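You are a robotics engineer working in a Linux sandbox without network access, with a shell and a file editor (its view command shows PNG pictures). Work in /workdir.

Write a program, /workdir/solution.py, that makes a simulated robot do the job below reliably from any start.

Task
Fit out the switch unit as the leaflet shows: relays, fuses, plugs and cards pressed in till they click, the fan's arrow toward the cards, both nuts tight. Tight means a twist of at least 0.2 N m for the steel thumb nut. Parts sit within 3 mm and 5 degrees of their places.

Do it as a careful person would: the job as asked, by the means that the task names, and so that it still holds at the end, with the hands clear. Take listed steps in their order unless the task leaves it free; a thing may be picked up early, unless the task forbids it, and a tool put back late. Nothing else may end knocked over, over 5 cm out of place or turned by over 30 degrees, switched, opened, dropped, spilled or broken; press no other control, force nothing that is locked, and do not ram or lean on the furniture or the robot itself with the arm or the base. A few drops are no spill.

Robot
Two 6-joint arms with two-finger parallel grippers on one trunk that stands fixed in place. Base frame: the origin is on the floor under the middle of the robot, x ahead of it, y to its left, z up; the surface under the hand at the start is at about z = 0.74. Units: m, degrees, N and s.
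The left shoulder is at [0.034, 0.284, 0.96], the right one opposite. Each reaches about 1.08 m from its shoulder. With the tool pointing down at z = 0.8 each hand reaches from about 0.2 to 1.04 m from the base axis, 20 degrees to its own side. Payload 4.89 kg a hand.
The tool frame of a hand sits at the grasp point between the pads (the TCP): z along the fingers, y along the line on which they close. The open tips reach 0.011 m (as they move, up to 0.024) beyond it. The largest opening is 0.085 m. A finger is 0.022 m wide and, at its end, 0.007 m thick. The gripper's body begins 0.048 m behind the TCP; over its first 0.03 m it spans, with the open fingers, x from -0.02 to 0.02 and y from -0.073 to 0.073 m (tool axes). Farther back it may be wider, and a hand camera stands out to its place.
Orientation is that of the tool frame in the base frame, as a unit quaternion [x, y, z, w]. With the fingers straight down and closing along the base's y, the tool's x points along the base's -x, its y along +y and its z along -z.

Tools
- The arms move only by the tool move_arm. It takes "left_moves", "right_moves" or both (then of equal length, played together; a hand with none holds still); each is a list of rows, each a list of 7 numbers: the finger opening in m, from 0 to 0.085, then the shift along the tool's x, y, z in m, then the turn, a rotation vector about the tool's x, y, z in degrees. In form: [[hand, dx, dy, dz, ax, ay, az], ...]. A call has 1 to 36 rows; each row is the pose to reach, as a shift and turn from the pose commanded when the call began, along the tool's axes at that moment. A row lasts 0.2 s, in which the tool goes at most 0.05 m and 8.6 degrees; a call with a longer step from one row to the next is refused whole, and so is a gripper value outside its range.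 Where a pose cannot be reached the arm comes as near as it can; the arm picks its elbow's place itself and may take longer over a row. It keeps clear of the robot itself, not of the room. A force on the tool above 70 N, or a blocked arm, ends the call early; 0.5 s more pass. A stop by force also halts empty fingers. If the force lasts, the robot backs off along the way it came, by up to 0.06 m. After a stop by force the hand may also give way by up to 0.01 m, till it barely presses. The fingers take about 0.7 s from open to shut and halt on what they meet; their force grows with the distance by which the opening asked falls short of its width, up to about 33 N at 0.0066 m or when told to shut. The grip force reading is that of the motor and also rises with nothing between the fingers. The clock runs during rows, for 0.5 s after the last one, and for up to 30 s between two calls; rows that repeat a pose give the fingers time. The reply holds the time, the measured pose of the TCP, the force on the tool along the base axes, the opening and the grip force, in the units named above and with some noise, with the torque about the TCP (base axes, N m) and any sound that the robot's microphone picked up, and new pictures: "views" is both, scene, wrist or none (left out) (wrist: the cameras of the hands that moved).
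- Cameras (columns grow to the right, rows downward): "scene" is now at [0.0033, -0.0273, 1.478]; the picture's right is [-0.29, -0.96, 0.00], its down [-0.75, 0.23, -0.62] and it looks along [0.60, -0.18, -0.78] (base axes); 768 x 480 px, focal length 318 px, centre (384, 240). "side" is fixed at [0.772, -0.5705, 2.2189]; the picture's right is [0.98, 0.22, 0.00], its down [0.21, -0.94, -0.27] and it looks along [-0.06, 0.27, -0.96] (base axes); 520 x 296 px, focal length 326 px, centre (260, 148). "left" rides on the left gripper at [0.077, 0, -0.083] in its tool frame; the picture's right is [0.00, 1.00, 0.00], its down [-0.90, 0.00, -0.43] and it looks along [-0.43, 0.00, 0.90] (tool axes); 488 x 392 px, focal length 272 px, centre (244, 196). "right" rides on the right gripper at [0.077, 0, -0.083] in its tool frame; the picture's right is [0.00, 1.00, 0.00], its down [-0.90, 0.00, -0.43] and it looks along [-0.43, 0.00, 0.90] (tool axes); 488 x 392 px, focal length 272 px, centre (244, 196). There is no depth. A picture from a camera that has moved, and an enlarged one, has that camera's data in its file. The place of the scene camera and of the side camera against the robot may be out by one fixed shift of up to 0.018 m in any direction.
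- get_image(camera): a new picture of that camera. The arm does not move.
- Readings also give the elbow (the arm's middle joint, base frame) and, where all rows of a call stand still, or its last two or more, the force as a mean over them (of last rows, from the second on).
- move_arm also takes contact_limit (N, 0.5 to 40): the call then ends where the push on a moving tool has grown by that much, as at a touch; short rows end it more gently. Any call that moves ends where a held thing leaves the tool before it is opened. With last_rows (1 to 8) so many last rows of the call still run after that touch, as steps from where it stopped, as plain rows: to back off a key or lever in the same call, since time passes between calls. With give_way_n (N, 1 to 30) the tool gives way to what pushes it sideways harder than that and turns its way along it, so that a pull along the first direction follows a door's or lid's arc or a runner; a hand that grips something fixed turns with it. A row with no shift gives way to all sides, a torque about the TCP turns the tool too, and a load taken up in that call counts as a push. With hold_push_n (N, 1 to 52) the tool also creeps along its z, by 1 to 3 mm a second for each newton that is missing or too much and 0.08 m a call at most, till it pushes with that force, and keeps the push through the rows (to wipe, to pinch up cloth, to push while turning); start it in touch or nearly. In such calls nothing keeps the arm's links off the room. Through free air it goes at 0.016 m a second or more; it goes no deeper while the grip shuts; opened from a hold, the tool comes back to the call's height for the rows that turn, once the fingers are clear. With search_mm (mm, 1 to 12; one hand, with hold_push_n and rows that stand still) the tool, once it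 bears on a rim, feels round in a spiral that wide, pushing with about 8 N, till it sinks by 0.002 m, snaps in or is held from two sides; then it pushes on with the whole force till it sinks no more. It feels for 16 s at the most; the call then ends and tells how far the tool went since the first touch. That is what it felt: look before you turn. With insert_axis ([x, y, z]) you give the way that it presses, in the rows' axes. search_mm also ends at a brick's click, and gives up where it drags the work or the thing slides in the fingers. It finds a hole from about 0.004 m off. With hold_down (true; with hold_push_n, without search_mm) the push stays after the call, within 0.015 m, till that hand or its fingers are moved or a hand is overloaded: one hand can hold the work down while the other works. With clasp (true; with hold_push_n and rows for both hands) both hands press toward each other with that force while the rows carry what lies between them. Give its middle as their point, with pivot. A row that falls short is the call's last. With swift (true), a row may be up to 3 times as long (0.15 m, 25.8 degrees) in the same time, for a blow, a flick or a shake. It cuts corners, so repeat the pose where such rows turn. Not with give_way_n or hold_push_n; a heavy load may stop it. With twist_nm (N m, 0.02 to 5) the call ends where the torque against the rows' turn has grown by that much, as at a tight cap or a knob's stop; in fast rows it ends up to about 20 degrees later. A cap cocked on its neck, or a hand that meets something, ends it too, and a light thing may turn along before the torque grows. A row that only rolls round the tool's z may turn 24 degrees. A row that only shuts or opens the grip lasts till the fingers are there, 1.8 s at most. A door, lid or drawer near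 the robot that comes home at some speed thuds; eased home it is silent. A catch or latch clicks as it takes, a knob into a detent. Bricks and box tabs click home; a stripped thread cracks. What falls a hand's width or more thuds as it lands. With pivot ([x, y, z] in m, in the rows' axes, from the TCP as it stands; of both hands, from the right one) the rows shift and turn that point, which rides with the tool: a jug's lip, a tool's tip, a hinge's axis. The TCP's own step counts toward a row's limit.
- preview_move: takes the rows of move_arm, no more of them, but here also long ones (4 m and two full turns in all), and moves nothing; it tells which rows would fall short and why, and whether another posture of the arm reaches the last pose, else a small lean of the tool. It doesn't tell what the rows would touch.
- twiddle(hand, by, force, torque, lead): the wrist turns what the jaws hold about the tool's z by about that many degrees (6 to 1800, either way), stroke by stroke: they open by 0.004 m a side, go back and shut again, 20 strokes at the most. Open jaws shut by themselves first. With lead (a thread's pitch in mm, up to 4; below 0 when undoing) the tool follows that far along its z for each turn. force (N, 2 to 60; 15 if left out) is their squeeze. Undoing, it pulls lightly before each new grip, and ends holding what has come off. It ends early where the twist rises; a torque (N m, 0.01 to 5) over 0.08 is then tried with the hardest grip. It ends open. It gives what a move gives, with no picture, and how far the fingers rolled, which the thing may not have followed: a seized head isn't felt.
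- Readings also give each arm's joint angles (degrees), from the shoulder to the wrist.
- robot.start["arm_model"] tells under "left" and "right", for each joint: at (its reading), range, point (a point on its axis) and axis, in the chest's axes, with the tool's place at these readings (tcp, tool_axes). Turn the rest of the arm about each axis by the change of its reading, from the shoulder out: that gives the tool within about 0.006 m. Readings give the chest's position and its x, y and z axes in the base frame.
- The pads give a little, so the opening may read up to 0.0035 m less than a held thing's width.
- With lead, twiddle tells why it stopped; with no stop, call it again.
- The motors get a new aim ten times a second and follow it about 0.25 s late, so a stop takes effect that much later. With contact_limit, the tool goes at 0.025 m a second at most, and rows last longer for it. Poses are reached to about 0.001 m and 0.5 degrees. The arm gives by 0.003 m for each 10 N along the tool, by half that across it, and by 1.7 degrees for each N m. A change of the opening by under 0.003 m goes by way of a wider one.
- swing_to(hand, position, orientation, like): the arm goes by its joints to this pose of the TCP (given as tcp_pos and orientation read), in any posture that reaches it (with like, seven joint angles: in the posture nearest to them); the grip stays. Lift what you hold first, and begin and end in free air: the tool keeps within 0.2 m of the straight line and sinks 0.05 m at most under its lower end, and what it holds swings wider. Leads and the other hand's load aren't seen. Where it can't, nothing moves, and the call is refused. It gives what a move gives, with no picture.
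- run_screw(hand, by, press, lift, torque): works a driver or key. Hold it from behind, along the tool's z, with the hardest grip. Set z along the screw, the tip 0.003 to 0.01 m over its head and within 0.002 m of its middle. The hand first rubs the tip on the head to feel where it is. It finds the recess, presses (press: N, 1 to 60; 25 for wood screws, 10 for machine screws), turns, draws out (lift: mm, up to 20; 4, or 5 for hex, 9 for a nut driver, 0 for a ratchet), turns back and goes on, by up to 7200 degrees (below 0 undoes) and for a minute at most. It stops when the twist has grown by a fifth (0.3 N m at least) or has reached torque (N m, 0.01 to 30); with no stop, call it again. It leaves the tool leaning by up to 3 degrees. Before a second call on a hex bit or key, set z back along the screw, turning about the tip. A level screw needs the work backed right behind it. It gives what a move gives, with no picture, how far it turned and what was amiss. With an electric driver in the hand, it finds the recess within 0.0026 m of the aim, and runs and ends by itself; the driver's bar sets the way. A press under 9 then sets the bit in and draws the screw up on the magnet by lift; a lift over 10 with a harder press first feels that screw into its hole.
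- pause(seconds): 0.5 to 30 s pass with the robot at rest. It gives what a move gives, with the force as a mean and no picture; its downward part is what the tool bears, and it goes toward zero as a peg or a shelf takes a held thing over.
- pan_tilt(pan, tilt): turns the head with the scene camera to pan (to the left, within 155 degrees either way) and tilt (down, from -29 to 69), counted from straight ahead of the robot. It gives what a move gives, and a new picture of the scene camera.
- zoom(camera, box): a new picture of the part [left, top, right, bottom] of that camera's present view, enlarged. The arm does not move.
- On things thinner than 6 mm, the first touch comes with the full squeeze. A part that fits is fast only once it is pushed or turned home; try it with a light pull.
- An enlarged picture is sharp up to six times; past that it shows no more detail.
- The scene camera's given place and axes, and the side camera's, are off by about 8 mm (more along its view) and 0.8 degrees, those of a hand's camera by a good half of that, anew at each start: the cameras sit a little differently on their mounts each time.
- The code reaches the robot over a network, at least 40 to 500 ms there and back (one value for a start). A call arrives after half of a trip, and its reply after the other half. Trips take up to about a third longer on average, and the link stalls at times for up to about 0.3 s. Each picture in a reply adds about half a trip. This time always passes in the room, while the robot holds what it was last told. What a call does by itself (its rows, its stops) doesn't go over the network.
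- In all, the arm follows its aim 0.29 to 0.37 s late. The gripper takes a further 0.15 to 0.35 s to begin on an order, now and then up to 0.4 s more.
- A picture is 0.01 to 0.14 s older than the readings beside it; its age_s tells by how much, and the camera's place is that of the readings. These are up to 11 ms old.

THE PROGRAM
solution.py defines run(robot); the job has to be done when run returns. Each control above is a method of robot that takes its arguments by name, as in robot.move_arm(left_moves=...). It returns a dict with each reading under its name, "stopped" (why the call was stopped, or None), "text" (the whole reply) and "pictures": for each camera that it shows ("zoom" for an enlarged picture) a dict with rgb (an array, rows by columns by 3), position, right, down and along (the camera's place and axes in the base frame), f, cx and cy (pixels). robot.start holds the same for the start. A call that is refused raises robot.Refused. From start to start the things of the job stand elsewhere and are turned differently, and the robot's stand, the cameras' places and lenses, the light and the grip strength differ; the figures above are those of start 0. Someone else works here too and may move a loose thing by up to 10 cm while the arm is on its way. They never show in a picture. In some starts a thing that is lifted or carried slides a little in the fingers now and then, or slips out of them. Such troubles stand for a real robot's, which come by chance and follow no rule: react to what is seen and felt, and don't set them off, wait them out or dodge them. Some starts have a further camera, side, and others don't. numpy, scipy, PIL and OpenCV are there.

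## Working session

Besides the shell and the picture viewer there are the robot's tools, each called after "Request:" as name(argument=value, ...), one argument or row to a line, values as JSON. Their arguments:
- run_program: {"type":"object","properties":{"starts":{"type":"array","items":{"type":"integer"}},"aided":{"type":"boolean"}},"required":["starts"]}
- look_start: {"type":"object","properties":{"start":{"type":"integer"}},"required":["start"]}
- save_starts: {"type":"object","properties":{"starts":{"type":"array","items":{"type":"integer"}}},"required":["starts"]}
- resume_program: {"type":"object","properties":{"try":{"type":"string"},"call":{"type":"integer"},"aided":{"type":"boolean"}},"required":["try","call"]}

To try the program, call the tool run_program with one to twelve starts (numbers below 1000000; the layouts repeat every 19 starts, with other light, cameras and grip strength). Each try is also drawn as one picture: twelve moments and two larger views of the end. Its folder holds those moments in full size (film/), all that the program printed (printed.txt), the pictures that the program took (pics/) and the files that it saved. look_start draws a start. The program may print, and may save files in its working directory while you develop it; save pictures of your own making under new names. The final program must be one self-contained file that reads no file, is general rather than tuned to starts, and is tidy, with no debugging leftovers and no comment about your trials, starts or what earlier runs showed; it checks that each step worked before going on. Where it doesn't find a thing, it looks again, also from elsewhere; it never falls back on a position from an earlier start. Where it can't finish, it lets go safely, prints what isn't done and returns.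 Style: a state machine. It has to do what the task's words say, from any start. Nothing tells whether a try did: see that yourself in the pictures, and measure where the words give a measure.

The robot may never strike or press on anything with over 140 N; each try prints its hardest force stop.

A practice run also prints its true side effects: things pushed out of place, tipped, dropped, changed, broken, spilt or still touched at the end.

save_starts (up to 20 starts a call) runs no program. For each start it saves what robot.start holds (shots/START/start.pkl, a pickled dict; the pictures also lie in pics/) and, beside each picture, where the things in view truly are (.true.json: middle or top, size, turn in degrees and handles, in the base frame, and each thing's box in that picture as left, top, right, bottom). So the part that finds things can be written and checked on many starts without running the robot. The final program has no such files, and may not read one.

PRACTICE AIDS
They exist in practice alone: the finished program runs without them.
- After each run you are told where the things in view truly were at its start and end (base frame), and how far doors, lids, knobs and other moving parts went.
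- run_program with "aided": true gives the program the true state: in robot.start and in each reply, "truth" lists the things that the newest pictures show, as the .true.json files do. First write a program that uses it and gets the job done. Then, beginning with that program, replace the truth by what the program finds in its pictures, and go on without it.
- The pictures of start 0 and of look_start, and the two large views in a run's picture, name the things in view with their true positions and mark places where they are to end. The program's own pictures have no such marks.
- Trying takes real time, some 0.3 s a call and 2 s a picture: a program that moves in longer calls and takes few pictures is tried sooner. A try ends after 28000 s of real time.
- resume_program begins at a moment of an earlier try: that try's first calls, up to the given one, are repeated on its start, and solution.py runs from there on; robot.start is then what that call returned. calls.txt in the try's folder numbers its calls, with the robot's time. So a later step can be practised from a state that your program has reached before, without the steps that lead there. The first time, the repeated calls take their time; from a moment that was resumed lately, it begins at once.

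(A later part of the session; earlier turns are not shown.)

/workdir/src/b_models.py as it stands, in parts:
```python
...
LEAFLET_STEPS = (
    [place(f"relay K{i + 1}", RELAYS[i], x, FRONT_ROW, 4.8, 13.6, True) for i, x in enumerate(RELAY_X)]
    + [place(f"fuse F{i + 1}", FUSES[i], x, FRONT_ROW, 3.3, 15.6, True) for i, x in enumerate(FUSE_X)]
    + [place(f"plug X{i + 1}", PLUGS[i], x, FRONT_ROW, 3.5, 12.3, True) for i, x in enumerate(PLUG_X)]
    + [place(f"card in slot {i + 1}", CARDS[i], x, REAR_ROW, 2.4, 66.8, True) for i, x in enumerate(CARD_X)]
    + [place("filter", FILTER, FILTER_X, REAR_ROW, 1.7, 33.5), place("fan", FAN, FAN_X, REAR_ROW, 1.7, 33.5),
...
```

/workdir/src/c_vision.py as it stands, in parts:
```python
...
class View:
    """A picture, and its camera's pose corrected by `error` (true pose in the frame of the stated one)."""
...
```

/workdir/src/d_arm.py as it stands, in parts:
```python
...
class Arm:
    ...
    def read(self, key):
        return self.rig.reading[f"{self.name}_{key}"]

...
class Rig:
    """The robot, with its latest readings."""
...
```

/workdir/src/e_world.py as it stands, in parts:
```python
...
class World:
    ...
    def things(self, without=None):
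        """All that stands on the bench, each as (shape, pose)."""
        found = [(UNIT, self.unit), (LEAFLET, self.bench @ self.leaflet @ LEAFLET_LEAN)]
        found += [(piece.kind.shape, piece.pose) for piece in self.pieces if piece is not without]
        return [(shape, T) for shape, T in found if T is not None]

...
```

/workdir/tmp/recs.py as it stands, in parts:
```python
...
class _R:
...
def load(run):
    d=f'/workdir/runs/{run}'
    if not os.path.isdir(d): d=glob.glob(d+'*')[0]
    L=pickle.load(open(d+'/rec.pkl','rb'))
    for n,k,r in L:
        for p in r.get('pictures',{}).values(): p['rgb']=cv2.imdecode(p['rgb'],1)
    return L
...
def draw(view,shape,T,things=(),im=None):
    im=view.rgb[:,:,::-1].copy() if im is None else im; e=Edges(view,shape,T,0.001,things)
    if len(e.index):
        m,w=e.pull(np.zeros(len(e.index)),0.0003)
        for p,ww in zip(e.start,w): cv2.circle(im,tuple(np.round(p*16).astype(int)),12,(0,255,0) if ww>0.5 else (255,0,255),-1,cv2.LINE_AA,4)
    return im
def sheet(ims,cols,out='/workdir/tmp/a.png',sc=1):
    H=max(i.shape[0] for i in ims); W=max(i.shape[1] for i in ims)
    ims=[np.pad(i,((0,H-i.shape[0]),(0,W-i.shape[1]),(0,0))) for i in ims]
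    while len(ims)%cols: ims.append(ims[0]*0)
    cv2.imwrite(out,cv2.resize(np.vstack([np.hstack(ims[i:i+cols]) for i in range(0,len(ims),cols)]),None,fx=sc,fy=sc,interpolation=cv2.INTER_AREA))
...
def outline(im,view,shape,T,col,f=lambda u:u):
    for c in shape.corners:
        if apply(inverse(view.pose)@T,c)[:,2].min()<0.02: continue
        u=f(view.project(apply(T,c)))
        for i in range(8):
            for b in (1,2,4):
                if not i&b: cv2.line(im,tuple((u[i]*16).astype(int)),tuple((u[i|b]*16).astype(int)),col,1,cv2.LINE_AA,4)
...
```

```bash
cd /workdir && for s in 4 17 20; do echo "== $s"; grep -v -E 'Traceback|^  File|^    |^$|During|TypeError' runs/013_start$s/log.txt | cut -c1-200 | awk '/INSPECT fuse/{f=1} f||/mem=|standing/' ; done
```

```text
== 4
[22] SURVEY None None t=42.1 cpu=12 mem=146
[60] INSPECT relay K1 orange relay t=93.9 cpu=38 mem=296
[85]   standing n1 [ 0.3 -0.7 1.2] a1.4 q0.74 E[-1.2 0.5 -0.9] tilt 0/2 yaw -90/-90
[87]   standing n2 [ 0.6 -0.7 0.8] a1.8 q0.75 E[-1.2 0.5 -0.9] tilt 0/2 yaw -90/-90
[87] INSPECT relay K2 blue relay t=173.5 cpu=41 mem=416
[109]   standing n1 [ 0.3 0.4 -0.2] a1.6 q0.45 E[-0.2 0.5 -0.9] tilt 0/0 yaw -90/-90
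[109] INSPECT relay K3 orange relay t=211.2 cpu=45 mem=416
[125] INSPECT relay K3 orange relay t=243.0 cpu=47 mem=416
[149]   standing n1 [-0.5 -0.0 0.0] a1.8 q0.56 E[ 0.8 0.5 -0.9] tilt 0/2 yaw -90/-90
[149] INSPECT relay K4 blue relay t=284.5 cpu=49 mem=416
[173]   standing n1 [-0.2 -0.3 -0.1] a1.2 q0.72 E[-0.1 0.4 -0.9] tilt 0/1 yaw -90/-90
[173] INSPECT fuse F1 orange fuse t=327.3 cpu=51 mem=416
[177]   seen orange fuse p0.96 q0.59 off 0 at [ -42.8 -192.8  4.2] E[ 0.2 -0.0 -0.4] tilt 88/88 yaw -155/24
[177]   plan orange fuse 9.5 left lean 2 w 29+16 skew 0 REGRIP
[179]   hover q0.05 p-0.96 d[ 0.3 -0.6 -0.0]
[179] SETBACK the orange fuse is not where it was
<run_path>.Setback: the orange fuse is not where it was
[179] END t=335.0 cpu=53 mem=416
== 17
[22] SURVEY None None t=42.8 cpu=12 mem=146
[57] INSPECT relay K1 orange relay t=91.3 cpu=42 mem=285
[82]   standing n1 [-0.6 -0.4 1.3] a2.7 q0.64 E[ 0.8 0.2 -1.4] tilt 0/3 yaw -90/-90
[84]   standing n2 [-0.8 -0.4 1.3] a2.5 q0.63 E[ 0.8 0.2 -1.4] tilt 0/3 yaw -90/-90
[86]   standing n3 [-0.8 -0.4 1.4] a2.8 q0.66 E[ 0.8 0.2 -1.4] tilt 0/3 yaw -90/-90
[86] PRESS relay K1 orange relay t=179.9 cpu=46 mem=406
[91]   standing n1 [ 0.3 -0.3 0.1] a0.3 q0.65 E[-0.2 0.2 -1.4] tilt 0/0 yaw -90/-90
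[91] INSPECT relay K2 blue relay t=190.3 cpu=46 mem=406
[115]   standing n1 [ 0.1 -0.4 0.1] a0.2 q0.72 E[-0.2 0.2 -1.4] tilt 0/0 yaw -90/-90
[115] INSPECT relay K3 orange relay t=231.6 cpu=48 mem=407
[130] INSPECT relay K3 orange relay t=261.4 cpu=50 mem=407
[153]   standing n1 [0.3 0.4 0.0] a3.1 q0.41 E[-0.2 0.2 -1.4] tilt 0/0 yaw -90/-90
[153] INSPECT relay K4 blue relay t=301.1 cpu=53 mem=407
[168] INSPECT relay K4 blue relay t=331.4 cpu=55 mem=407
[189]   standing n1 [-0.3 -0.2 0.4] a1.7 q0.51 E[-0.2 0.1 -1.4] tilt 0/1 yaw -90/-90
[189] INSPECT fuse F1 orange fuse t=371.2 cpu=58 mem=407
[193]   seen orange fuse p0.91 q0.56 off 0 at [-95.4 129.5  4.2] E[-0.2 0.6 -0.9] tilt 88/88 yaw -150/-150
[193]   plan orange fuse 13.7 left lean 2 w 29+21 skew 15 REGRIP
[195]   hover q0.02 p-0.57 d[-0.5 -0.2 -0.0]
[195] SETBACK the orange fuse is not where it was
<run_path>.Setback: the orange fuse is not where it was
[195] END t=381.5 cpu=60 mem=407
== 20
[22] SURVEY None None t=42.7 cpu=12 mem=146
[55] INSPECT relay K1 orange relay t=88.5 cpu=36 mem=281
[78]   standing n1 [-0.2 -0.6 -0.0] a0.6 q0.74 E[-0.3 0.3 -0.1] tilt 0/0 yaw -90/-90
[78] INSPECT relay K2 blue relay t=151.8 cpu=38 mem=401
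[102]   standing n1 [-0.1 -0.3 0.5] a2.0 q0.51 E[-0.3 1.3 -0.1] tilt 0/2 yaw -90/-90
[102] INSPECT relay K3 orange relay t=201.9 cpu=40 mem=401
[126]   standing n1 [ 0.5 -0.6 -0.5] a0.3 q0.68 E[-0.3 0.3 -0.1] tilt 0/0 yaw -90/-90
[126] INSPECT relay K4 blue relay t=241.2 cpu=42 mem=401
[149]   standing n1 [ 0.8 -0.0 -0.1] a1.9 q0.55 E[-1.3 0.2 -0.1] tilt 0/2 yaw -90/-90
[149] INSPECT fuse F1 orange fuse t=285.5 cpu=45 mem=401
[153]   seen orange fuse p0.91 q0.59 off 0 at [-409.5 -163.1  4.2] E[-0.8 0.1 0.3] tilt 88/88 yaw -106/74
[153]   plan orange fuse 6.6 left lean 43 w 29+16 skew 0 
[155]   hover q0.71 p0.97 d[ 0.2 -0.1 0.0]
[159]   gripped w 29.0 F[-0.3, 0.7, 0.5] held-plan [-1.1 0.0 -0.9]
[161]   measure same q0.68 [ 0.3 -0.5 0.1][ 0.2 -0.0 -0.3] slid q0.68 [ 0.3 -0.6 0.1][ 0.3 -0.3 -0.4] prior E[0.2 0.4 0.5] tilt 88/89 yaw -102/72
[163]   measure same q0.53 [ 0.0 0.0 -0.1][ 0.0 0.5 -0.1] slid q0.51 [ 0.4 -0.0 -0.6][ 0.1 1.2 -0.2] prior E[ 0.6 0.1 -0.3] tilt 0/1 yaw -90/90
[167]   lined up [ 1.2 -0.6 16.8][-0.0 -0.0 -0.1] F[-0.3, 0.6, -0.2] w 29.0 t=315.6
[168]   lowered [0.4 0.4 4.3][ 0.1 -0.1 -0.0] F[0.6, 0.2, -4.0] w 29.0 t=317.6
[169]   ! move_arm heard: snap
[169]   searched [-0.3 0.3 -0.3][-0.4 2.9 0.1] F[0.3, -1.1, 0.4] w 29.0 t=320.9
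[170]   pressed [ 0.5 1.0 -1.7][0.0 3.1 0.2] F[0.4, -1.9, 1.2] w 29.0 t=323.8
[173]   standing n1 [ 0.2 -0.3 -0.3] a0.9 q0.72 E[-0.3 0.1 -0.5] tilt 0/0 yaw -90/90
[173] INSPECT fuse F2 red fuse t=327.1 cpu=48 mem=401
[177]   seen red fuse p0.96 q0.55 off 0 at [-113.5 133.1  4.2] E[0.1 0.1 0.3] tilt 88/88 yaw 153/153
[177]   plan red fuse 11.3 left lean 2 w 29+21 skew 15 REGRIP
[179]   hover q0.41 p0.38 d[-0.6 -0.1 -0.0]
[183]   gripped w 29.1 F[-0.6, -0.2, -0.7] held-plan [ 0.3 -0.0 -0.2]
[185]   measure same q0.55 [-1.6 -0.5 -0.2][0.1 1.3 0.0] slid q0.54 [-2.0 -0.5 0.3][0.1 1.2 0.0] prior E[ 2.8 0.0 -1.3] tilt 88/88 yaw 171/173
[189] INSPECT fuse F2 red fuse t=361.8 cpu=51 mem=401
[193]   seen red fuse p0.95 q0.67 off 0 at [ 114.3 -350.2  4.2] E[ 0.1 -0.0 0.3] tilt 88/88 yaw 30/30
[193]   plan red fuse 6.5 left lean 43 w 29+16 skew 0 
[195]   hover q0.70 p0.89 d[-0.5 -0.6 -0.0]
[199]   gripped w 29.0 F[0.8, -0.1, 1.8] held-plan [-1.0 0.0 0.6]
[201]   measure same q0.62 [-0.6 -0.2 0.1][-0.3 -2.8 0.3] slid q0.62 [-1.6 -0.2 1.4][-0.4 -3.3 0.5] prior E[ 1.1 0.3 -0.2] tilt 88/89 yaw 27/-20
[203]   measure same q0.53 [-0.1 -0.2 0.1][-0.1 -0.4 0.2] slid q0.73 [ 2.7 -0.0 5.1][-0.1 18.6 0.3] prior E[ 0.0 -0.9 -0.3] tilt 0/2 yaw -90/-91
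[207]   lined up [ 0.9 1.0 17.8][-0.1 -0.3 -0.2] F[0.6, 0.1, -1.0] w 29.0 t=391.2
[208]   lowered [ 0.9 1.2 -1.8][-0.1 -0.3 -0.2] F[0.0, -1.3, 1.4] w 29.0 t=393.4
[209]   pressed [ 1.0 1.6 -2.6][ 0.3 0.3 -0.3] F[0.1, -1.1, 17.9] w 29.0 t=395.5
[212]   standing n1 [ 0.0 -1.0 8.7] a2.4 q0.24 E[-2.3 14.1 5.5] tilt 0/25 yaw -90/-90
[214]   standing n2 [ 0.0 -1.0 8.6] a2.6 q0.14 E[-2.3 14.1 5.5] tilt 0/25 yaw -90/-90
[216]   standing n3 [ 0.1 -0.1 2.5] a1.0 q0.10 E[-2.3 14.1 5.5] tilt 0/25 yaw -90/-90
[216] SETBACK the red fuse doesn't sit in its place
<run_path>.Setback: the red fuse doesn't sit in its place
[216] END t=403.8 cpu=54 mem=401
```

```bash
cd /workdir && cat src/c_vision.py src/g_calibration.py
```

```text
# ---------------------------------------------------------------- pictures

# Per colour: its hue, the half width of that, and the least saturation.
HUES = {"red": (357, 11, 0.15), "orange": (23, 11, 0.22), "yellow": (49, 12, 0.28), "green": (115, 27, 0.14),
        "board": (150, 19, 0.24), "blue": (215, 17, 0.26), "purple": (268, 24, 0.2)}
TABLE_COLOUR = np.array([0.432, 0.51, 0.485])
STRIDE = 3


def likeness(hsv, colour):
    """How much each pixel (hue in degrees, saturation and value in 0..1) looks like the colour."""
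    hue, saturation, value = hsv[..., 0], hsv[..., 1], hsv[..., 2]
    chroma = value * saturation
    if colour in HUES:
        middle, half, least = HUES[colour]
        return (ramp(np.abs(wrap(hue - middle)), half + 4, half - 3) * ramp(saturation, least, least + 0.12)
                * ramp(chroma, *((0.025, 0.06) if colour == "green" else (0.04, 0.09))))
    if colour == "vivid":
        return ramp(saturation, 0.24, 0.36) * ramp(chroma, 0.05, 0.09)
    if colour == "dark":
        return ramp(value, 0.3, 0.22)
    if colour == "black":
        not_bench = np.maximum(ramp(np.abs(hue - 155), 15, 40), ramp(chroma, 0.05, 0.02))
        return ramp(value, 0.6, 0.42) * ramp(chroma, 0.13, 0.08) * not_bench
    neutral = ramp(saturation * np.cos(np.radians(hue - 161)), 0.115, 0.06) * ramp(saturation, 0.22, 0.13)
    if colour == "white":
        return ramp(value, 0.36, 0.52) * neutral
    beige = ramp(saturation, 0.085, 0.125) * ramp(value, 0.42, 0.55) * ramp(np.abs(hue - 55), 28, 16)
    return ramp(value, 0.14, 0.24) * neutral * (1 - beige)


class View:
    """A picture, and its camera's pose corrected by `error` (true pose in the frame of the stated one)."""

    def __init__(self, picture, error=np.eye(4), gains=1.0):
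        self.rgb = np.asarray(picture["rgb"])
        axes = np.stack([picture["right"], picture["down"], picture["along"]], 1)
        self.stated = pose(picture["position"], Rotation.from_matrix(axes).as_matrix())
        self.pose = self.stated @ error
        self.f, self.centre = picture["f"], np.array([picture["cx"], picture["cy"]]) - 0.5
        self.size = np.array(self.rgb.shape[1::-1])
        self.smooth = cv2.GaussianBlur((self.rgb / 255 * gains).astype(np.float32), (0, 0), 0.7)
        self.hidden_by = []
        self._masks, self._layers = {}, {}

    def mask(self, colour):
        if colour not in self._masks:
            self._masks = dict(list(self._masks.items())[-3:])
            self._masks[colour] = (255 * likeness(cv2.cvtColor(self.smooth, cv2.COLOR_RGB2HSV), colour)).astype(np.uint8)
        return self._masks[colour] / np.float32(255)

    def pixels(self, local):
        return self.centre + self.f * local[..., :2] / np.maximum(local[..., 2:], 1e-3)

    def project(self, points):
        return self.pixels(apply(inverse(self.pose), points))

    def rays(self, pixels):
        flat = (np.asarray(pixels) - self.centre) / self.f
        return np.concatenate([flat, np.ones_like(flat[..., :1])], -1) @ self.pose[:3, :3].T

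    def on_level(self, pixels, height):
        rays = self.rays(pixels)
        return self.pose[:3, 3] + rays * (height - self.pose[2, 3]) / rays[..., 2:]

    def inside(self, pixels, margin=0):
        return np.all((pixels >= margin) & (pixels <= self.size - 1 - margin), -1)

    def unhidden(self, points, things=()):
        """Which points have a free line of sight past the things, each (shape, pose)."""
        eye = self.pose[:3, 3]
        return first_hits(eye, points - eye, [*self.hidden_by, *things], 0.3 * MM)[0] > 0.99

    def coarse(self):
        """The middles of the picture's cells of STRIDE x STRIDE pixels."""
        return np.stack(np.meshgrid(*(np.arange(STRIDE // 2, n, STRIDE) for n in self.size)), -1)

    def render(self, things):
        """The depth and the colour that the things give each cell."""
        depths, colours = np.full(self.coarse.shape[:2], 9.0, np.float32), np.full(self.coarse.shape[:2], "none", "U8")
        for shape, T in [*self.hidden_by, *things]:
            key = shape, T.tobytes(), self.pose.tobytes()
            if key not in self._layers:
                depth, colour = first_hits(self.pose[:3, 3], self.rays(self.coarse).reshape(-1, 3), [(shape, T)])
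                cells = np.flatnonzero(np.isfinite(depth))
                self._layers[key] = cells, depth[cells], colour[cells]
            cells, depth, colour = self._layers[key]
            nearer = depth < depths.flat[cells]
            depths.flat[cells[nearer]], colours.flat[cells[nearer]] = depth[nearer], colour[nearer]
        return depths, colours


def first_hits(eye, rays, things, grow=0.0):
    """Per ray from the eye: the multiple of it at which one of the things is met, and the colour there."""
    depths, colours = np.full(len(rays), np.inf), np.full(len(rays), "none", "U8")
    directions = unit_vector(rays)
    for shape, T in things:
        way = apply(T, shape.middle) - eye
        near = np.flatnonzero(way @ way - (directions @ way) ** 2 < (shape.radius + grow) ** 2)
        if len(near):
            depth, box, _ = shape.cast(apply(inverse(T), eye), rays[near] @ T[:3, :3], grow)
            nearer = depth < depths[near]
            depths[near[nearer]], colours[near[nearer]] = depth[nearer], shape.colours[box[nearer]]
    return depths, colours


def sample(image, pixels):
    pixels = pixels.astype(np.float32)
    return cv2.remap(image, pixels[..., 0], pixels[..., 1], cv2.INTER_LINEAR, borderMode=cv2.BORDER_REPLICATE)


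class Edges:
    """The edges of a shape that a view should show, and the best matches within `reach` (m) of each."""

    def __init__(self, view, shape, T, reach, things=()):
        self.view = view
        points, tangents = shape.edges
        world = apply(T, points)
        pixels = view.project(world)
        along = view.project(apply(T, points + tangents * MM)) - pixels
        depth = apply(inverse(view.pose), world)[:, 2]
        keep = view.inside(pixels, 3) & (depth > 0.02) & (np.linalg.norm(along, axis=1) * depth / view.f > 0.25 * MM)
        eye = apply(inverse(T), view.pose[:3, 3])
        keep[keep] = shape.cast(eye, points[keep] - eye, -0.15 * MM)[0] > 0.997
        keep[keep] = view.unhidden(world[keep], things)
        index = np.flatnonzero(keep)
        along = unit_vector(along[index])
        normals = along[:, ::-1] * (1, -1)
        hits = [shape.cast(eye, view.rays(pixels[index] + normals * side) @ T[:3, :3]) for side in (-1.5, 1.5)]
        before, after = (shape.colours[box] for _, box, _ in hits)
        with np.errstate(invalid="ignore"):
            crease = (hits[0][2] != hits[1][2]) | (np.abs(hits[0][0] - hits[1][0]) > 0.004)
        keep = ((before != after) | crease) & ~(np.isin(before, ("none", "dull")) & np.isin(after, ("none", "dull")))
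        self.index = index[keep]
        self.points, self.normals = points[self.index], normals[keep]
        self.pixel_size = depth[self.index] / view.f
        self.start = pixels[self.index]
        self.outline = (before != after)[keep]
        if len(self.index):
            self._match(along[keep], before[keep], after[keep], reach)

    def _match(self, along, before, after, reach):
        span = int(np.clip(reach / np.median(self.pixel_size), 3, 60)) + 3
        offsets = np.arange(-span, span + 1.0)
        line = self.start[:, None] + offsets[:, None] * self.normals[:, None]
        profile = sum(sample(self.view.smooth, line + along[:, None] * k) for k in (-1.5, 0, 1.5)) / 3
        root = np.sqrt(profile + 0.01)
        slope = np.linalg.norm(root[:, 2:] - root[:, :-2], axis=2)
        left, middle, right = slope[:, 1:-3], slope[:, 2:-2], slope[:, 3:-1]
        score = np.where((middle > left) & (middle >= right), middle / (middle + 0.06), 0)
        score *= self.view.inside(line[:, 3:-3], 1)
        hsv = cv2.cvtColor(profile, cv2.COLOR_RGB2HSV)
        for colour in set(before) | set(after):
            if colour in HUES or colour in ("black", "white", "grey"):
                like = likeness(hsv, colour)
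                for mine, other, here, there in ((before, after, like[:, 1:-5], like[:, 5:-1]),
                                                 (after, before, like[:, 5:-1], like[:, 1:-5])):
                    rows = mine == colour
                    score[rows] *= 1 - (0.5 if colour == "grey" else 0.9) * (1 - here[rows])
                    rows &= other != colour
                    score[rows] *= 1 - (0.6 if colour in HUES else 0.3) * there[rows]
        best = np.argsort(-score, axis=1)[:, :4]
        peak = offsets[3:-3] + 0.5 * (left - right) / np.minimum(left - 2 * middle + right, -1e-6)
        self.offsets = np.take_along_axis(peak, best, 1)
        self.scores = np.take_along_axis(score, best, 1) * np.where(self.outline, 1, 0.6)[:, None]

    def moved(self, to_camera):
        """How far (pixels) each edge point lies from where it was sought, along its normal."""
        return ((self.view.pixels(apply(to_camera, self.points)) - self.start) * self.normals).sum(1)

    def pull(self, moved, spread):
        """Per edge point: the way to its match (pixels) and how much that counts (0..1)."""
        miss = self.offsets - moved[:, None]
        width = np.maximum(spread / self.pixel_size, 0.7)[:, None]
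        weight = self.scores * np.exp(-0.5 * (miss / width) ** 2) + 1e-12
        total = weight.sum(1)
        return (weight * miss).sum(1) / total, total / (total + 0.12)


def fit(shape, views, place, slack, reaches, things=()):
    """Fit numbers x, starting from zero and known to within `slack`, so the shape's edges meet the views'.

    place(x) gives the shape's pose and the camera's pose for each view. Returns x, the share of
    outline that was matched, and how well each number is now known.
    """
    slack = np.asarray(slack, float)
    x, quality, information = np.zeros(len(slack)), 0.0, np.eye(len(slack))

    def relative(values):
        T, cameras = place(values)
        return [inverse(camera) @ T for camera in cameras]

    for reach in reaches:
        found = [Edges(view, shape, view.pose @ C, reach, things) for view, C in zip(views, relative(x))]
        used = [i for i, edges in enumerate(found) if len(edges.index)]
        if not used:
            break
        for spread in reach * np.array([0.6, 0.45, 0.3, 0.2, 0.15]):
            now, varied = relative(x), [relative(x + step) for step in np.diag(slack * 0.01)]
            information, push, matched = np.eye(len(x)), -x / slack, []
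            for i in used:
                edges = found[i]
                moved = edges.moved(now[i])
                miss, weight = edges.pull(moved, spread)
                matched.append(weight[edges.outline])
                slopes = np.stack([edges.moved(other[i]) - moved for other in varied], 1) / 0.01
                weight = weight / (0.3 + (max(spread, 0.3 * MM) / edges.pixel_size) ** 2) * min(1, 60 / len(weight))
                information += slopes.T @ (slopes * weight[:, None])
                push += slopes.T @ (weight * miss)
            x = x + np.linalg.solve(information, push) * slack
            matched = np.concatenate(matched)
            quality = matched.sum() / (len(matched) + 10)
    return x, quality, np.sqrt(np.diag(np.linalg.inv(information))) * slack


def fit_pose(shape, views, T, slack, reaches, things=(), frame=np.eye(4)):
    """Refine a pose by shifts and turns about the shape's middle, along the axes of `frame`."""
    pivot = pose(apply(T, shape.middle), frame[:3, :3])
    rest = inverse(pivot) @ T
    slack = np.concatenate([np.multiply(slack[:3], MM), np.radians(slack[3:])])
    x, quality, _ = fit(shape, views, lambda v: (pivot @ nudge(v) @ rest, [view.pose for view in views]),
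                        slack, reaches, things)
    return pivot @ nudge(x) @ rest, quality


def plan_grid(frame, x_range, y_range, step):
    """Points on the plane z = 0 of a frame, as rows along its x."""
    x, y = np.meshgrid(np.arange(*x_range, step), np.arange(*y_range, step))
    return apply(frame, np.stack([x, y, 0 * x], -1))


def find_board(view, height):
    """The unit's rough pose, from the green rectangle of its board; None if there is none."""
    grid = plan_grid(shift(z=height), (0.2, 1.3), (-0.9, 0.9), 2 * MM)
    pixels = view.project(grid)
    green = ((sample(view.mask("board"), pixels) > 0.5) & view.inside(pixels)).astype(np.uint8)
    count, labels, stats, _ = cv2.connectedComponentsWithStats(cv2.morphologyEx(green, cv2.MORPH_OPEN, np.ones((3, 3))))
    if count < 2:
        return None
    board = grid[labels == 1 + stats[1:, cv2.CC_STAT_AREA].argmax()]
    (x, y), sides, angle = cv2.minAreaRect(board[:, :2].astype(np.float32))
    if not (0.32 < max(sides) < 0.39 and 0.15 < min(sides) < 0.22):
        return None
    rough = shift(x, y, height) @ turn(Z, angle + (90 if sides[0] < sides[1] else 0))
    fits = [fit_pose(UNIT, [view], rough @ turn(Z, flip), (10, 10, 1, 0.01, 0.01, 3), (0.015, 0.008)) for flip in (0, 180)]
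    return max(fits, key=lambda result: result[1])[0]


# ---------------------------------------------------------------- finding the unit and calibrating the cameras

BENCH_LEVEL = 0.74


def spot_unit(rig):
    """The unit's rough pose, and a clear view of the head camera that agrees with it."""
    for arm in rig.arms:
        arm.move(Pilot.parking(arm), opening=WIDE, swift=True)
    for pan in (None, 0, -30, 30, -60, 60):
        reply = rig.call("get_image", camera="scene") if pan is None else rig.call("pan_tilt", pan=pan, tilt=48)
        view = View(reply["pictures"]["scene"])
        unit = find_board(view, BENCH_LEVEL + BOARD_HEIGHT)
        if unit is not None:
            seen, _ = fit_pose(UNIT, [view], unit, (15, 15, 15, 0.7, 0.7, 1), (0.008, 0.005, 0.003))
            view.pose = unit @ inverse(seen) @ view.pose
            return unit, view
    raise Setback("the switch unit is not in sight")


def locate_leaflet(world, view):
    """Slide the pattern of the leaflet's drawings over the head camera's view till it fits."""
    points = plan_grid(turn(X, 90), (-0.205, 0.21), (0.035, 0.3), 7 * MM).reshape(-1, 3)
    pattern = np.any([np.all((points[:, ::2] > lo) & (points[:, ::2] < hi), 1) for lo, hi in map(spans, DRAWINGS)], 0)
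    pattern = pattern - pattern.mean()
    darkness = -cv2.GaussianBlur(view.smooth.mean(2), (0, 0), 1)

    def agreement(T):
        seen = sample(darkness, view.project(apply(world.bench @ T @ LEAFLET_LEAN, points))[None])[0]
        return seen @ pattern / (seen.std() + 0.02)

    for scale, count in ((1, 9), (0.5, 2), (0.25, 2), (0.12, 2), (0.06, 2)):
        steps = np.array(list(itertools.product(range(-count, count + 1), range(-4, 5), range(-4, 5)))) * scale
        world.leaflet = max(world.leaflet @ pose(steps * (0.018, 0.012, 0)) @ turn(Z, steps[:, 2] * 4.0), key=agreement)


def balance(arm, view, world):
    """Set the camera's colour gains so that the bench in front of the unit has its own colour."""
    points = plan_grid(world.bench, (-0.4, 0.4), (-0.4, 0.1), 0.01).reshape(-1, 3)
    points = points[view.inside(view.project(points), 5)]
    points = points[view.unhidden(points, world.things())]
    if len(points) > 50:
        arm.gains = arm.gains * TABLE_COLOUR / np.median(sample(view.smooth, view.project(points)[None])[0], 0)


def fit_cameras(world, sights, reaches):
    """Fit the unit's pose and the errors of the cameras' mounts to the sights, each (arm, view)."""
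    arms = list(dict.fromkeys(arm for arm, _ in sights))
    slack = [0.01, 0.01, 0.003, 0.03] + [0.005, 0.005, 0.005, 0.01, 0.01, 0.01] * len(arms)

    def errors(x):
        return {arm: arm.camera_error @ nudge(x[4 + 6 * i:]) for i, arm in enumerate(arms)}

    def poses(x):
        mounts = errors(x)
        return world.unit @ nudge([*x[:3], 0, 0, x[3]]), [view.stated @ mounts[arm] for arm, view in sights]

    x, quality, _ = fit(UNIT, [view for _, view in sights], poses, slack, reaches)
    world.unit, cameras = poses(x)
    for arm, error in errors(x).items():
        arm.camera_error = error
    for (_, view), camera in zip(sights, cameras):
        view.pose = camera
    return quality


def calibrate(pilot):
    """Look at the unit with each hand from several sides. Returns the views."""
    world, sights = pilot.world, []
    for arm in sorted(pilot.rig.arms, key=lambda arm: length(arm.base - world.unit[:3, 3])):
        for distance, roll, along in ((0.32, 0, 0.02), (0.2, 80, 0.1), (0.2, -10, 0.08), (0.24, -120, 0.1)):
            point = apply(world.unit, (-arm.side * along, -0.04, 0.025))
            pilot.look(point, distance, lambda _, tools, __: np.abs(arm.roll(tools) + arm.side * roll) / 10, [arm])
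            if not any(arm is seen for seen, _ in sights):
                balance(arm, arm.picture(), world)
            sights.append((arm, arm.picture()))
            if len(sights) == 1:
                guesses = [world.unit @ shift(x * MM, y * MM) for x in range(-48, 49, 12) for y in range(-60, 61, 15)]
                fits = [fit_pose(UNIT, [sights[0][1]], T, (10, 10, 0.01, 0.01, 0.01, 2), (0.012, 0.005)) for T in guesses]
                world.unit = max(fits, key=lambda result: result[1])[0]
        quality = fit_cameras(world, sights, (0.012, 0.006, 0.003, 0.0015, 0.001))
    if quality < 0.3:
        raise Setback("the unit doesn't look as it should")
    return [view for _, view in sights]
```

```bash
cd /workdir && cat src/h_finder.py tmp/recs.py; free -m; nproc
```

```text
# ---------------------------------------------------------------- finding the parts

LOOKALIKES = {"green": ("board",), "black": ("dull", "grey", "white", "board"),
              "grey": ("dull", "black", "white", "board", "green"), "white": ("dull", "grey")}
SEARCH_ORDER = ([CARDS[3]], [CARDS[2]], [CARDS[0]], [RACK, KIT_TRAY, FAN], PLUGS, [BAR, RELAYS[1], FUSES[3]],
                [RELAYS[0], FUSES[0]], [FUSES[1]], [FUSES[2]], [CARDS[1]], [FILTER], [NUT])
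HEIGHTS = np.array([0.008, 0.022, 0.038, 0.06, 0.084])
CELL = 0.004
FLAT, FREE = np.array([1, 1, 0, 0, 0, 1]), np.ones(6)
RANDOM = np.random.default_rng(0)
ANY_WAY_UP = pose(rotation=Rotation.random(1200, RANDOM).as_matrix())

# A kind at a pose: the area (mm²) in the pictures that speaks for it, that area's share of all that
# speaks, and the share of its edges that were found.
Match = collections.namedtuple("Match", "kind pose area purity quality", defaults=[None, None, 0.0, 0.0, 0.0])


class Sight:
    """A view beside what the known things should show in it."""

    def __init__(self, view, world, without=None):
        self.view = view
        depths, self.colours = view.render(world.things(without))
        self.depths = cv2.erode(depths, np.ones((2, 2)))
        self.colours[~world.on_bench(view.on_level(view.coarse, world.level)) & (self.colours == "none")] = "print"
        self._evidence = {}

    def evidence(self, colour):
        """Per pixel, from -1 to 1: against the colour, or for it where nothing known accounts for it."""
        if colour not in self._evidence:
            known = np.isin(self.colours, (colour, "print", "hand", *LOOKALIKES.get(colour, ()))).astype(np.float32)
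            known = cv2.resize(cv2.dilate(known, np.ones((3, 3))), tuple(self.view.size.tolist()))
            like = self.view.mask(colour)
            against = (1 - like) * (1 - 0.7 * self.view.mask("vivid") * (1 - known))
            if colour == "grey":
                against *= 1 - self.view.mask("dark")
            self._evidence[colour] = np.minimum(like - against, 1 - known).astype(np.float32)
        return self._evidence[colour]

    def read(self, local, colour):
        """The evidence at rows of points given in the camera's frame; none for hidden ones."""
        pixels = self.view.pixels(local)
        seen = self.view.inside(pixels) & (local[..., 2] < sample(self.depths, (pixels - 1) / STRIDE) + 2 * MM)
        return sample(self.evidence(colour), pixels) * seen

    def weigh(self, kind, poses):
        """Per pose: the area (mm²) that the evidence is for less that which it is against, and both added."""
        points, normals, colours, shows = kind.shape.skin
        relative = inverse(self.view.pose) @ poses
        eyes = unit_vector(inverse(relative)[:, :3, 3] - kind.shape.middle)
        areas = (eyes @ normals.T).clip(0) * shows[(eyes @ SIDES.T).argmax(1)]
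        local = apply(relative.astype(np.float32), points.astype(np.float32))
        votes = []
        for colour in np.unique(colours):
            vote = self.read(local[:, colours == colour], colour) * areas[:, colours == colour]
            votes.append(vote if colour in (kind.colour, "black") else vote + 1.5 * vote.clip(0))
        votes = np.hstack(votes)
        return np.array([votes.sum(1), np.abs(votes).sum(1)])


def best_views(views, point, radius, things, count=4):
    """The views that show most of what is within the radius of the point."""
    points = point + radius * SIDES[SIDES[:, 2] > 0.25][::3]
    shares = [(view.inside(view.project(points), 4) & view.unhidden(points, things)).mean() for view in views]
    costs = [length(view.pose[:3, 3] - point) / view.f / (share + 0.01) for view, share in zip(views, shares)]
    return [views[i] for i in np.argsort(costs) if shares[i] > 0.3][:count]


def spots(world, sights, kinds):
    """Middles of the patches in the kinds' colour that nothing known accounts for, the clearest first."""
    tallest = max(apply(kind.rests, kind.shape.points)[..., 2].max() for kind in kinds)
    grids = np.array([plan_grid(world.bench @ shift(z=height), BENCH_X, BENCH_Y, CELL)
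                      for height in HEIGHTS[HEIGHTS < tallest + 0.028]], np.float32)
    net, total = np.zeros((2, *grids.shape[:3]))
    for sight in sights:
        votes = sight.read(apply(inverse(sight.view.pose).astype(np.float32), np.vstack(grids)), kinds[0].colour)
        net, total = net + votes.reshape(net.shape), total + np.abs(votes).reshape(net.shape)
    strength = np.where(net > 0.3 * (total + 0.5), net, 0)
    solid = cv2.morphologyEx(strength.any(0).astype(np.uint8), cv2.MORPH_OPEN, np.ones((2, 2)), anchor=(0, 0))
    _, labels, stats, _ = cv2.connectedComponentsWithStats(solid)
    found = []
    for label in np.flatnonzero(stats[1:, cv2.CC_STAT_AREA] >= 8) + 1:
        weights = strength[:, labels == label].ravel() + 1e-9
        if stats[label, cv2.CC_STAT_AREA] * CELL ** 2 < 12 * max(kind.shape.radius for kind in kinds) ** 2:
            middle = np.average(grids[:, labels == label].reshape(-1, 3), 0, weights)
            found.append((np.sort(weights)[-60:].sum(), middle))
    return [middle for _, middle in sorted(found, key=lambda pair: -pair[0])]


def climb(kind, sights, poses, spread, freedom, floor):
    """The few best, unlike matches near the poses; `freedom` scales the shifts and turns that are tried."""
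    shape = kind.shape

    def weigh(candidates):
        return sum(sight.weigh(kind, candidates) for sight in sights)

    def leaders(candidates, areas, count):
        chosen = []
        for i in np.argsort(-areas)[:20 * count]:
            distance, angle = gap_between(candidates[chosen], (candidates[i] @ kind.twins)[:, None])
            if len(chosen) < count and not np.any((angle < 25) & (distance < shape.radius)):
                chosen.append(i)
        return candidates[chosen]

    areas = weigh(poses)[0]
    for count, scale in zip((24, 16, 10, 6, 4, 3, 3, 3), spread * 0.72 ** np.arange(8)):
        poses = leaders(poses, areas, count)
        size = len(poses), int(sum(freedom) * max(4, 30 / len(poses))), 2, 3
        steps = RANDOM.normal(size=size) * (RANDOM.random(size) < 0.5) * scale * (np.arange(size[1]) > 0)[:, None, None]
        steps = (steps @ poses[:, None, :3, :3].swapaxes(-1, -2)).reshape(*size[:2], 6) * freedom
        turns = Rotation.from_rotvec(steps[..., 3:].reshape(-1, 3) * 1.2 / shape.radius).as_matrix()
        middles = apply(poses, shape.middle)[:, None]
        trials = pose(middles + steps[..., :3], turns.reshape(steps.shape[:2] + (3, 3))) @ pose(-middles) @ poses[:, None]
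        trials[..., 2, 3] += (floor - apply(trials, shape.points)[..., 2].min(-1)).clip(0)
        areas = weigh(trials.reshape(-1, 4, 4))[0].reshape(steps.shape[:2])
        poses, areas = trials[np.arange(len(poses)), areas.argmax(1)], areas.max(1)
    net, total = weigh(poses)
    swollen = poses @ pose(shape.middle, np.eye(3) * 1.5) @ pose(-shape.middle)
    net -= (weigh(swollen)[0] * 1.5 ** 2 - net).clip(0)
    return [Match(kind, T, area, area / (whole + 30)) for T, area, whole in zip(poses, net, total)]


def lying_matches(kind, sights, point, level):
    """Matches of a kind that rests on the bench and is seen at the point."""
    eye = sights[0].view.pose[:3, 3]
    poses = (turn(Z, np.arange(0, 360, 15.0))[:, None] @ kind.rests).reshape(-1, 4, 4)
    middles = apply(poses, kind.heart) + Z * level
    seen = eye + (point - eye) * ((middles[:, 2] - eye[2]) / (point[2] - eye[2]))[:, None]
    poses = np.concatenate([pose((at - middles) * (1, 1, 0) + Z * level) @ poses for at in (seen, point)])
    return climb(kind, sights, poses, kind.shape.radius / 5, FLAT, level - MM)


def leaning_matches(kind, sights, point, level):
    """Matches of a kind that is at the point, propped up in any way."""
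    turns = ANY_WAY_UP[kind.off_rest(ANY_WAY_UP) < 50]
    matches = climb(kind, sights, pose(point) @ turns @ pose(-kind.heart), kind.shape.radius / 5, FREE, level)
    return [match for match in matches if kind.off_rest(match.pose) < 55]


def is_flat(kind, T, level):
    """Does the part rest on the bench in one of its usual ways?"""
    return kind.off_rest(T) < 1 and np.abs(kind.rests[:, 2, 3] + level - T[2, 3]).min() < 0.5 * MM


def sharpen(match, views, world, without=None):
    """The match with its pose refined on the edges."""
    reach = max(3 * MM, match.kind.shape.radius / 12)
    slack = (reach / MM,) * 2 + ((0.01, 0.01, 0.01, 6) if is_flat(match.kind, match.pose, world.level) else (3, 6, 6, 6))
    T, quality = fit_pose(match.kind.shape, views, match.pose, slack, (reach, reach / 2, 1.2 * MM), world.things(without))
    return match._replace(pose=T, quality=quality)


def sharpest(matches, sights, world, without=None):
    """Of the matches that explain about as much as the best, the one whose edges fit, with its marks in place."""
    matches, views = sorted(matches, key=lambda match: -match.area), [sight.view for sight in sights]
    rivals = [sharpen(match, views, world, without) for match in matches[:4] if match.area > max(0.8 * matches[0].area, 0)]
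    best = max(rivals, key=lambda match: match.area * (match.quality + 0.3), default=Match())
    if best.kind is None:
        return best
    guises = best.pose @ best.kind.guises
    truest = sum(sight.weigh(best.kind, guises)[0] for sight in sights).argmax()
    return sharpen(best._replace(pose=guises[truest]), views, world, without) if truest else best


def identify(world, colour, point, views, without=None):
    """The kind and pose that best explain a patch of colour."""
    things = world.things(without)
    kinds = list(dict.fromkeys(p.kind for p in world.pieces if p.kind.colour == colour and p.place is None))
    views = best_views(views, point, 0.7 * min(kind.shape.radius for kind in kinds), things)
    if not views:
        return Match()
    sights = [Sight(view, world, without) for view in views]
    matches = sorted((match for kind in kinds for match in lying_matches(kind, sights, point, world.level)),
                     key=lambda match: -match.area)
    obstacles, flat = Obstacles(things), matches[0]
    ways = unit_vector(np.array([view.pose[:3, 3] - point for view in views]))
    if angle_of((ways @ ways.T).min()) > 15:
        for kind in list(dict.fromkeys(match.kind for match in matches if match.kind.faces))[:2]:
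            if obstacles.distances(point).min() < kind.shape.radius + 0.005 or flat.purity < 0.6:
                for match in leaning_matches(kind, sights, point, world.level):
                    propped = obstacles.clearance(kind.shape, match.pose[None], 0.01)[0] < 3 * MM
                    matches.append(match._replace(area=match.area / (1.1 if propped else 1.6)))
    best = sharpest(matches, sights, world, without)
    log(colour, point, best, matches, len(views))
    return best


def merit(match):
    """Above zero for a match that can be believed, about 0.5 for a clear one."""
    return match.purity * match.quality if match.purity > 0.35 and match.quality > 0.28 else 0.0


def locate_rack(world, views):
    """Find the rack under the cards that stand in it."""
    racked = [piece.pose for piece in world.parts if piece.kind in CARDS and piece.loose and piece.pose[2, 2] > 0.99]
    seen = best_views(views, racked[0][:3, 3] + Z * 0.03, 0.09, world.things()) if racked else []
    if not seen:
        return
    starts = np.array([shift(*T[:2, 3], world.level) @ turn(Z, heading(T)) @ shift(-x * MM)
                       for T in racked for x in RACK_SLOT_X])
    misses = length(apply(starts, np.outer(RACK_SLOT_X, X * MM))[:, :, None] - [T[:3, 3] for T in racked]).min(1).max(1)
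    sights = [Sight(view, world) for view in seen]
    match = sharpest(climb(RACK, sights, starts[misses < misses.min() + 0.012], MM, FLAT, world.level), sights, world)
    log('rack', racked[0][:3, 3], match, [], len(seen))
    world.rack.pose = match.pose


def read_rack(world, views):
    """Look for the missing cards and the filter in the rack's free slots."""
    for piece in [piece for piece in world.parts if piece.missing and piece.kind in (*CARDS, FILTER)]:
        others = [other.pose[:3, 3] for other in world.parts if other.pose is not None] + [np.zeros(3)]
        found = [Match()]
        for slot in [world.rack.pose @ shift(x * MM, 0, RACK_FLOOR * MM) for x in RACK_SLOT_X]:
            seen = best_views(views, apply(slot, Z * 0.07), 0.03, world.things())
            if seen and length(others - slot[:3, 3]).min() > 0.015:
                sights = [Sight(view, world) for view in seen]
                matches = [Match(FILTER, slot, 1.0, 0.5)] if piece.kind is FILTER else climb(
                    piece.kind, sights, slot @ RACK.twins, 2 * MM, FLAT, world.level)
                found.append(sharpest(matches, sights, world))
                log('slot', slot[:3, 3], found[-1], [], len(seen))
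        best = max(found, key=merit)
        piece.pose, piece.merit = best.pose, merit(best)


def discover(world, views):
    """Account for the patches of colour in the views with missing pieces; a clearer match ousts a doubtful one."""
    for kinds in SEARCH_ORDER:
        if RACK in kinds and world.rack.missing:
            locate_rack(world, views)
        if RACK in kinds and not world.rack.missing:
            read_rack(world, views)
        wanted, tried = [piece for piece in world.pieces if piece.missing and piece.kind in kinds], [np.zeros(3)]
        while any(piece.missing or piece.merit < 0.3 for piece in wanted) and len(tried) < 10:
            fresh = [point for point in spots(world, [Sight(view, world) for view in views], [p.kind for p in wanted])
                     if length(tried + world.decoys[kinds[0].colour] - point).min() > 0.012]
            if not fresh:
                break
            tried.append(fresh[0])
            match = identify(world, kinds[0].colour, fresh[0], views)
            for piece in sorted((p for p in wanted if p.kind is match.kind), key=lambda p: p.loose * p.merit)[:1]:
                if merit(match) > piece.loose * piece.merit:
                    piece.pose, piece.merit = match.pose, merit(match)


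def purity_at(kind, T, sights):
    """From -1 to 1: how clearly the colours in the sights speak against the part at this pose, or for it."""
    net, total = sum((sight.weigh(kind, T[None])[:, 0] for sight in sights), np.zeros(2))
    return net / (total + 30)


def forget_absent(world, views):
    """Count as missing the loose pieces that the views don't show where they were."""
    for piece in [piece for piece in world.pieces if piece.loose]:
        if piece.kind is FILTER and piece.pose[2, 2] > 0.99:
            gone = world.rack.missing
        else:
            seen = best_views(views, piece.heart, 0.5 * piece.kind.shape.radius, world.things(piece))
            gone = purity_at(piece.kind, piece.pose, [Sight(view, world, piece) for view in seen]) < -0.1
        if gone:
            piece.lose(piece.heart)
import pickle,glob,sys,os
for _f in sorted(glob.glob('/workdir/src/[a-z]_*.py')): exec(open(_f).read())
class _R:
    def __init__(s,start): s.start=start
def load(run):
    d=f'/workdir/runs/{run}'
    if not os.path.isdir(d): d=glob.glob(d+'*')[0]
    L=pickle.load(open(d+'/rec.pkl','rb'))
    for n,k,r in L:
        for p in r.get('pictures',{}).values(): p['rgb']=cv2.imdecode(p['rgb'],1)
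    return L
def view_of(L,i,E=None,cal=None):
    rig=Rig(_R(L[0][2]))
    for n,k,r in L[:i+1]:
        if 'left_tcp_pos' in r: rig.reading=r
    n,k,r=L[i]; cam=k.get('camera','scene'); p=r['pictures'].get('zoom',r['pictures'].get(cam))
    if cam in('left','right'):
        a=getattr(rig,cam)
        if E is not None: a.camera_error=E
        if cal is not None: a.camera_error,a.gains=cal[cam]
        return a.view(p)
    return View(p)
def draw(view,shape,T,things=(),im=None):
    im=view.rgb[:,:,::-1].copy() if im is None else im; e=Edges(view,shape,T,0.001,things)
    if len(e.index):
        m,w=e.pull(np.zeros(len(e.index)),0.0003)
        for p,ww in zip(e.start,w): cv2.circle(im,tuple(np.round(p*16).astype(int)),12,(0,255,0) if ww>0.5 else (255,0,255),-1,cv2.LINE_AA,4)
    return im
def sheet(ims,cols,out='/workdir/tmp/a.png',sc=1):
    H=max(i.shape[0] for i in ims); W=max(i.shape[1] for i in ims)
    ims=[np.pad(i,((0,H-i.shape[0]),(0,W-i.shape[1]),(0,0))) for i in ims]
    while len(ims)%cols: ims.append(ims[0]*0)
    cv2.imwrite(out,cv2.resize(np.vstack([np.hstack(ims[i:i+cols]) for i in range(0,len(ims),cols)]),None,fx=sc,fy=sc,interpolation=cv2.INTER_AREA))
class Replay:
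    Refused=type('Refused',(Exception,),{})
    def __init__(s,L): s.L=L; s.start=L[0][2]; s.i=0
    def __getattr__(s,name):
        def f(**k):
            s.i+=1; n,kk,r=s.L[s.i]; assert n==name,(s.i,n,name); return r
        return f
def survey_of(run):
    L=load(run); C=pickle.load(open(glob.glob(f'/workdir/runs/{run}/cal.pkl')[0],'rb'))
    idx=[i for i,(n,k,r) in enumerate(L) if n=='get_image' and k['camera']!='scene']
    idx=[i for i in idx if L[i+1 if i+1<len(L) else i-1][0]!='get_image']
    return L,C,[view_of(L,i,cal=C['cal']) for i in idx]
def truth_of(L):
    T={}
    for n,k,r in L:
        tr=r.get('truth') or []
        if isinstance(tr,dict): tr=[t for v in tr.values() for t in (v['things'] if isinstance(v,dict) else v)]
        for t in tr: T[(t['name'],tuple(np.round(t['centre'],2)))]=t
    return list(T.values())
def outline(im,view,shape,T,col,f=lambda u:u):
    for c in shape.corners:
        if apply(inverse(view.pose)@T,c)[:,2].min()<0.02: continue
        u=f(view.project(apply(T,c)))
        for i in range(8):
            for b in (1,2,4):
                if not i&b: cv2.line(im,tuple((u[i]*16).astype(int)),tuple((u[i|b]*16).astype(int)),col,1,cv2.LINE_AA,4)
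def crop(view,point,field,things=(),n=200):
    u=view.project(point); h=field/2*view.f/apply(inverse(view.pose),point)[2]; k=n/2/h
    im=cv2.warpAffine(view.rgb[:,:,::-1],np.array([[k,0,n/2-k*u[0]],[0,k,n/2-k*u[1]]]),(n,n),flags=cv2.INTER_CUBIC)
    for shape,T in things:
        if length(apply(T,shape.middle)-point)<field*0.7: outline(im,view,shape,T,(255,0,255),lambda p:(p-u)*k+n/2)
    return im

def world_of(L,C):
    head=[view_of(L,i) for i,(n,k,r) in enumerate(L[:6]) if n=='get_image' and k['camera']=='scene'][0]
    U=find_board(head,0.7702); U2,q=fit_pose(UNIT,[head],U,(15,15,15,0.7,0.7,1),(0.008,0.005,0.003))
    head.pose=C['unit']@inverse(U2)@head.pose; W=World(C['unit']); locate_leaflet(W,head); return W
def error_of(kind,T,truth):
    c=apply(T,kind.shape.middle); t=min(truth,key=lambda t:length(c-t['centre'])); e=(c-t['centre'])*1000
    if length(e)>25: return None
    tilt=angle_of(T[2,2]); dy=wrap((heading(T)-t['yaw'])*(2 if kind is FILTER else len(kind.twins[:2])))/len(kind.twins[:2])
    return t['name'],e,tilt-t['tilt'],dy if t['tilt']<5 else 0,t['tilt']
def log(*a): pass
               total        used        free      shared  buff/cache   available
Mem:            3984         346        3482          13         379        3637
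Swap:              0           0           0
2
```

```bash
cd /workdir && cat >> tmp/recs.py <<'EOF'

# ---- new format
class Run:
    def __init__(s,run):
        d=f'/workdir/runs/{run}'; s.calls=[]; s.logs=[]
        with open(d+'/rec.pks','rb') as f:
            while True:
                try: e=pickle.load(f)
                except (EOFError,pickle.UnpicklingError): break
                (s.logs if e[0]=='log' else s.calls).append(e)
        s.start=s.reply(0)
    def reply(s,n):
        r=dict(s.calls[n][2]); r['pictures']={c:{**p,'rgb':cv2.imdecode(p['rgb'],1)} for c,p in r.get('pictures',{}).items()}; return r
    def state(s,n): return [e[2] for e in s.logs if e[2]['n']<=n][-1]
    def rig(s,n):
        rig=Rig(_R(s.start))
        for _,k,r in s.calls[:n+1]:
            if 'left_tcp_pos' in r: rig.reading=r
        st=[e[2] for e in s.logs if e[2]['n']<=max(n,30)][-1]
        for a in rig.arms: a.camera_error,a.gains=st['cal'][a.name]
        return rig
    def view(s,n):
        cam=s.calls[n][1].get('camera','scene'); r=s.reply(n); p=r['pictures'].get('zoom',r['pictures'].get(cam))
        return getattr(s.rig(n),cam).view(p) if cam in('left','right') else View(p)
    def world(s,n,st=None):
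        st=st or s.state(n); W=World(st['unit']); W.leaflet=st['leaflet']
        for p,T,pl in zip(W.pieces,st['poses'],st['placed']):
            p.pose=T; p.merit=0.5; p.place=next((q for q in LEAFLET_STEPS if q.name==pl),None)
        return W
    def truth(s,n):
        return [r['truth'] for _,k,r in s.calls[:n+1] if r.get('truth')][-1]
    def pics(s,a=0,b=10**6): return [i for i,(n,k,r) in enumerate(s.calls) if a<=i<=b and i and r.get('pictures')]
    def show(s,n,held=None,kind=None):
        v=s.view(n); im=v.rgb[:,:,::-1].copy(); W=s.world(n)
        for shape,T in W.things()[2:]: outline(im,v,shape,T,(255,0,255))
        cv2.putText(im,str(n),(4,16),0,0.6,(0,0,255),2); return im
EOF
cat > tmp/w1.py <<'EOF'
exec(open('/workdir/tmp/recs.py').read())
R=Run('013_start17'); ims=[R.show(n) for n in R.pics(190,196)]
R=Run('013_start20')
for e in R.logs:
    if e[1]=='measure' and e[2]['n'] in (201,203,163):
        st=e[2]; v=R.view(st['n']); W=R.world(0,st); k=W.pieces[st['piece']].kind
        ims.append(draw(v,k.shape,v.tool@st['held'],W.things()))
sheet(ims,3)
EOF
export OMP_NUM_THREADS=1 OPENBLAS_NUM_THREADS=1; python3 tmp/w1.py
```

```text
(no output)
```

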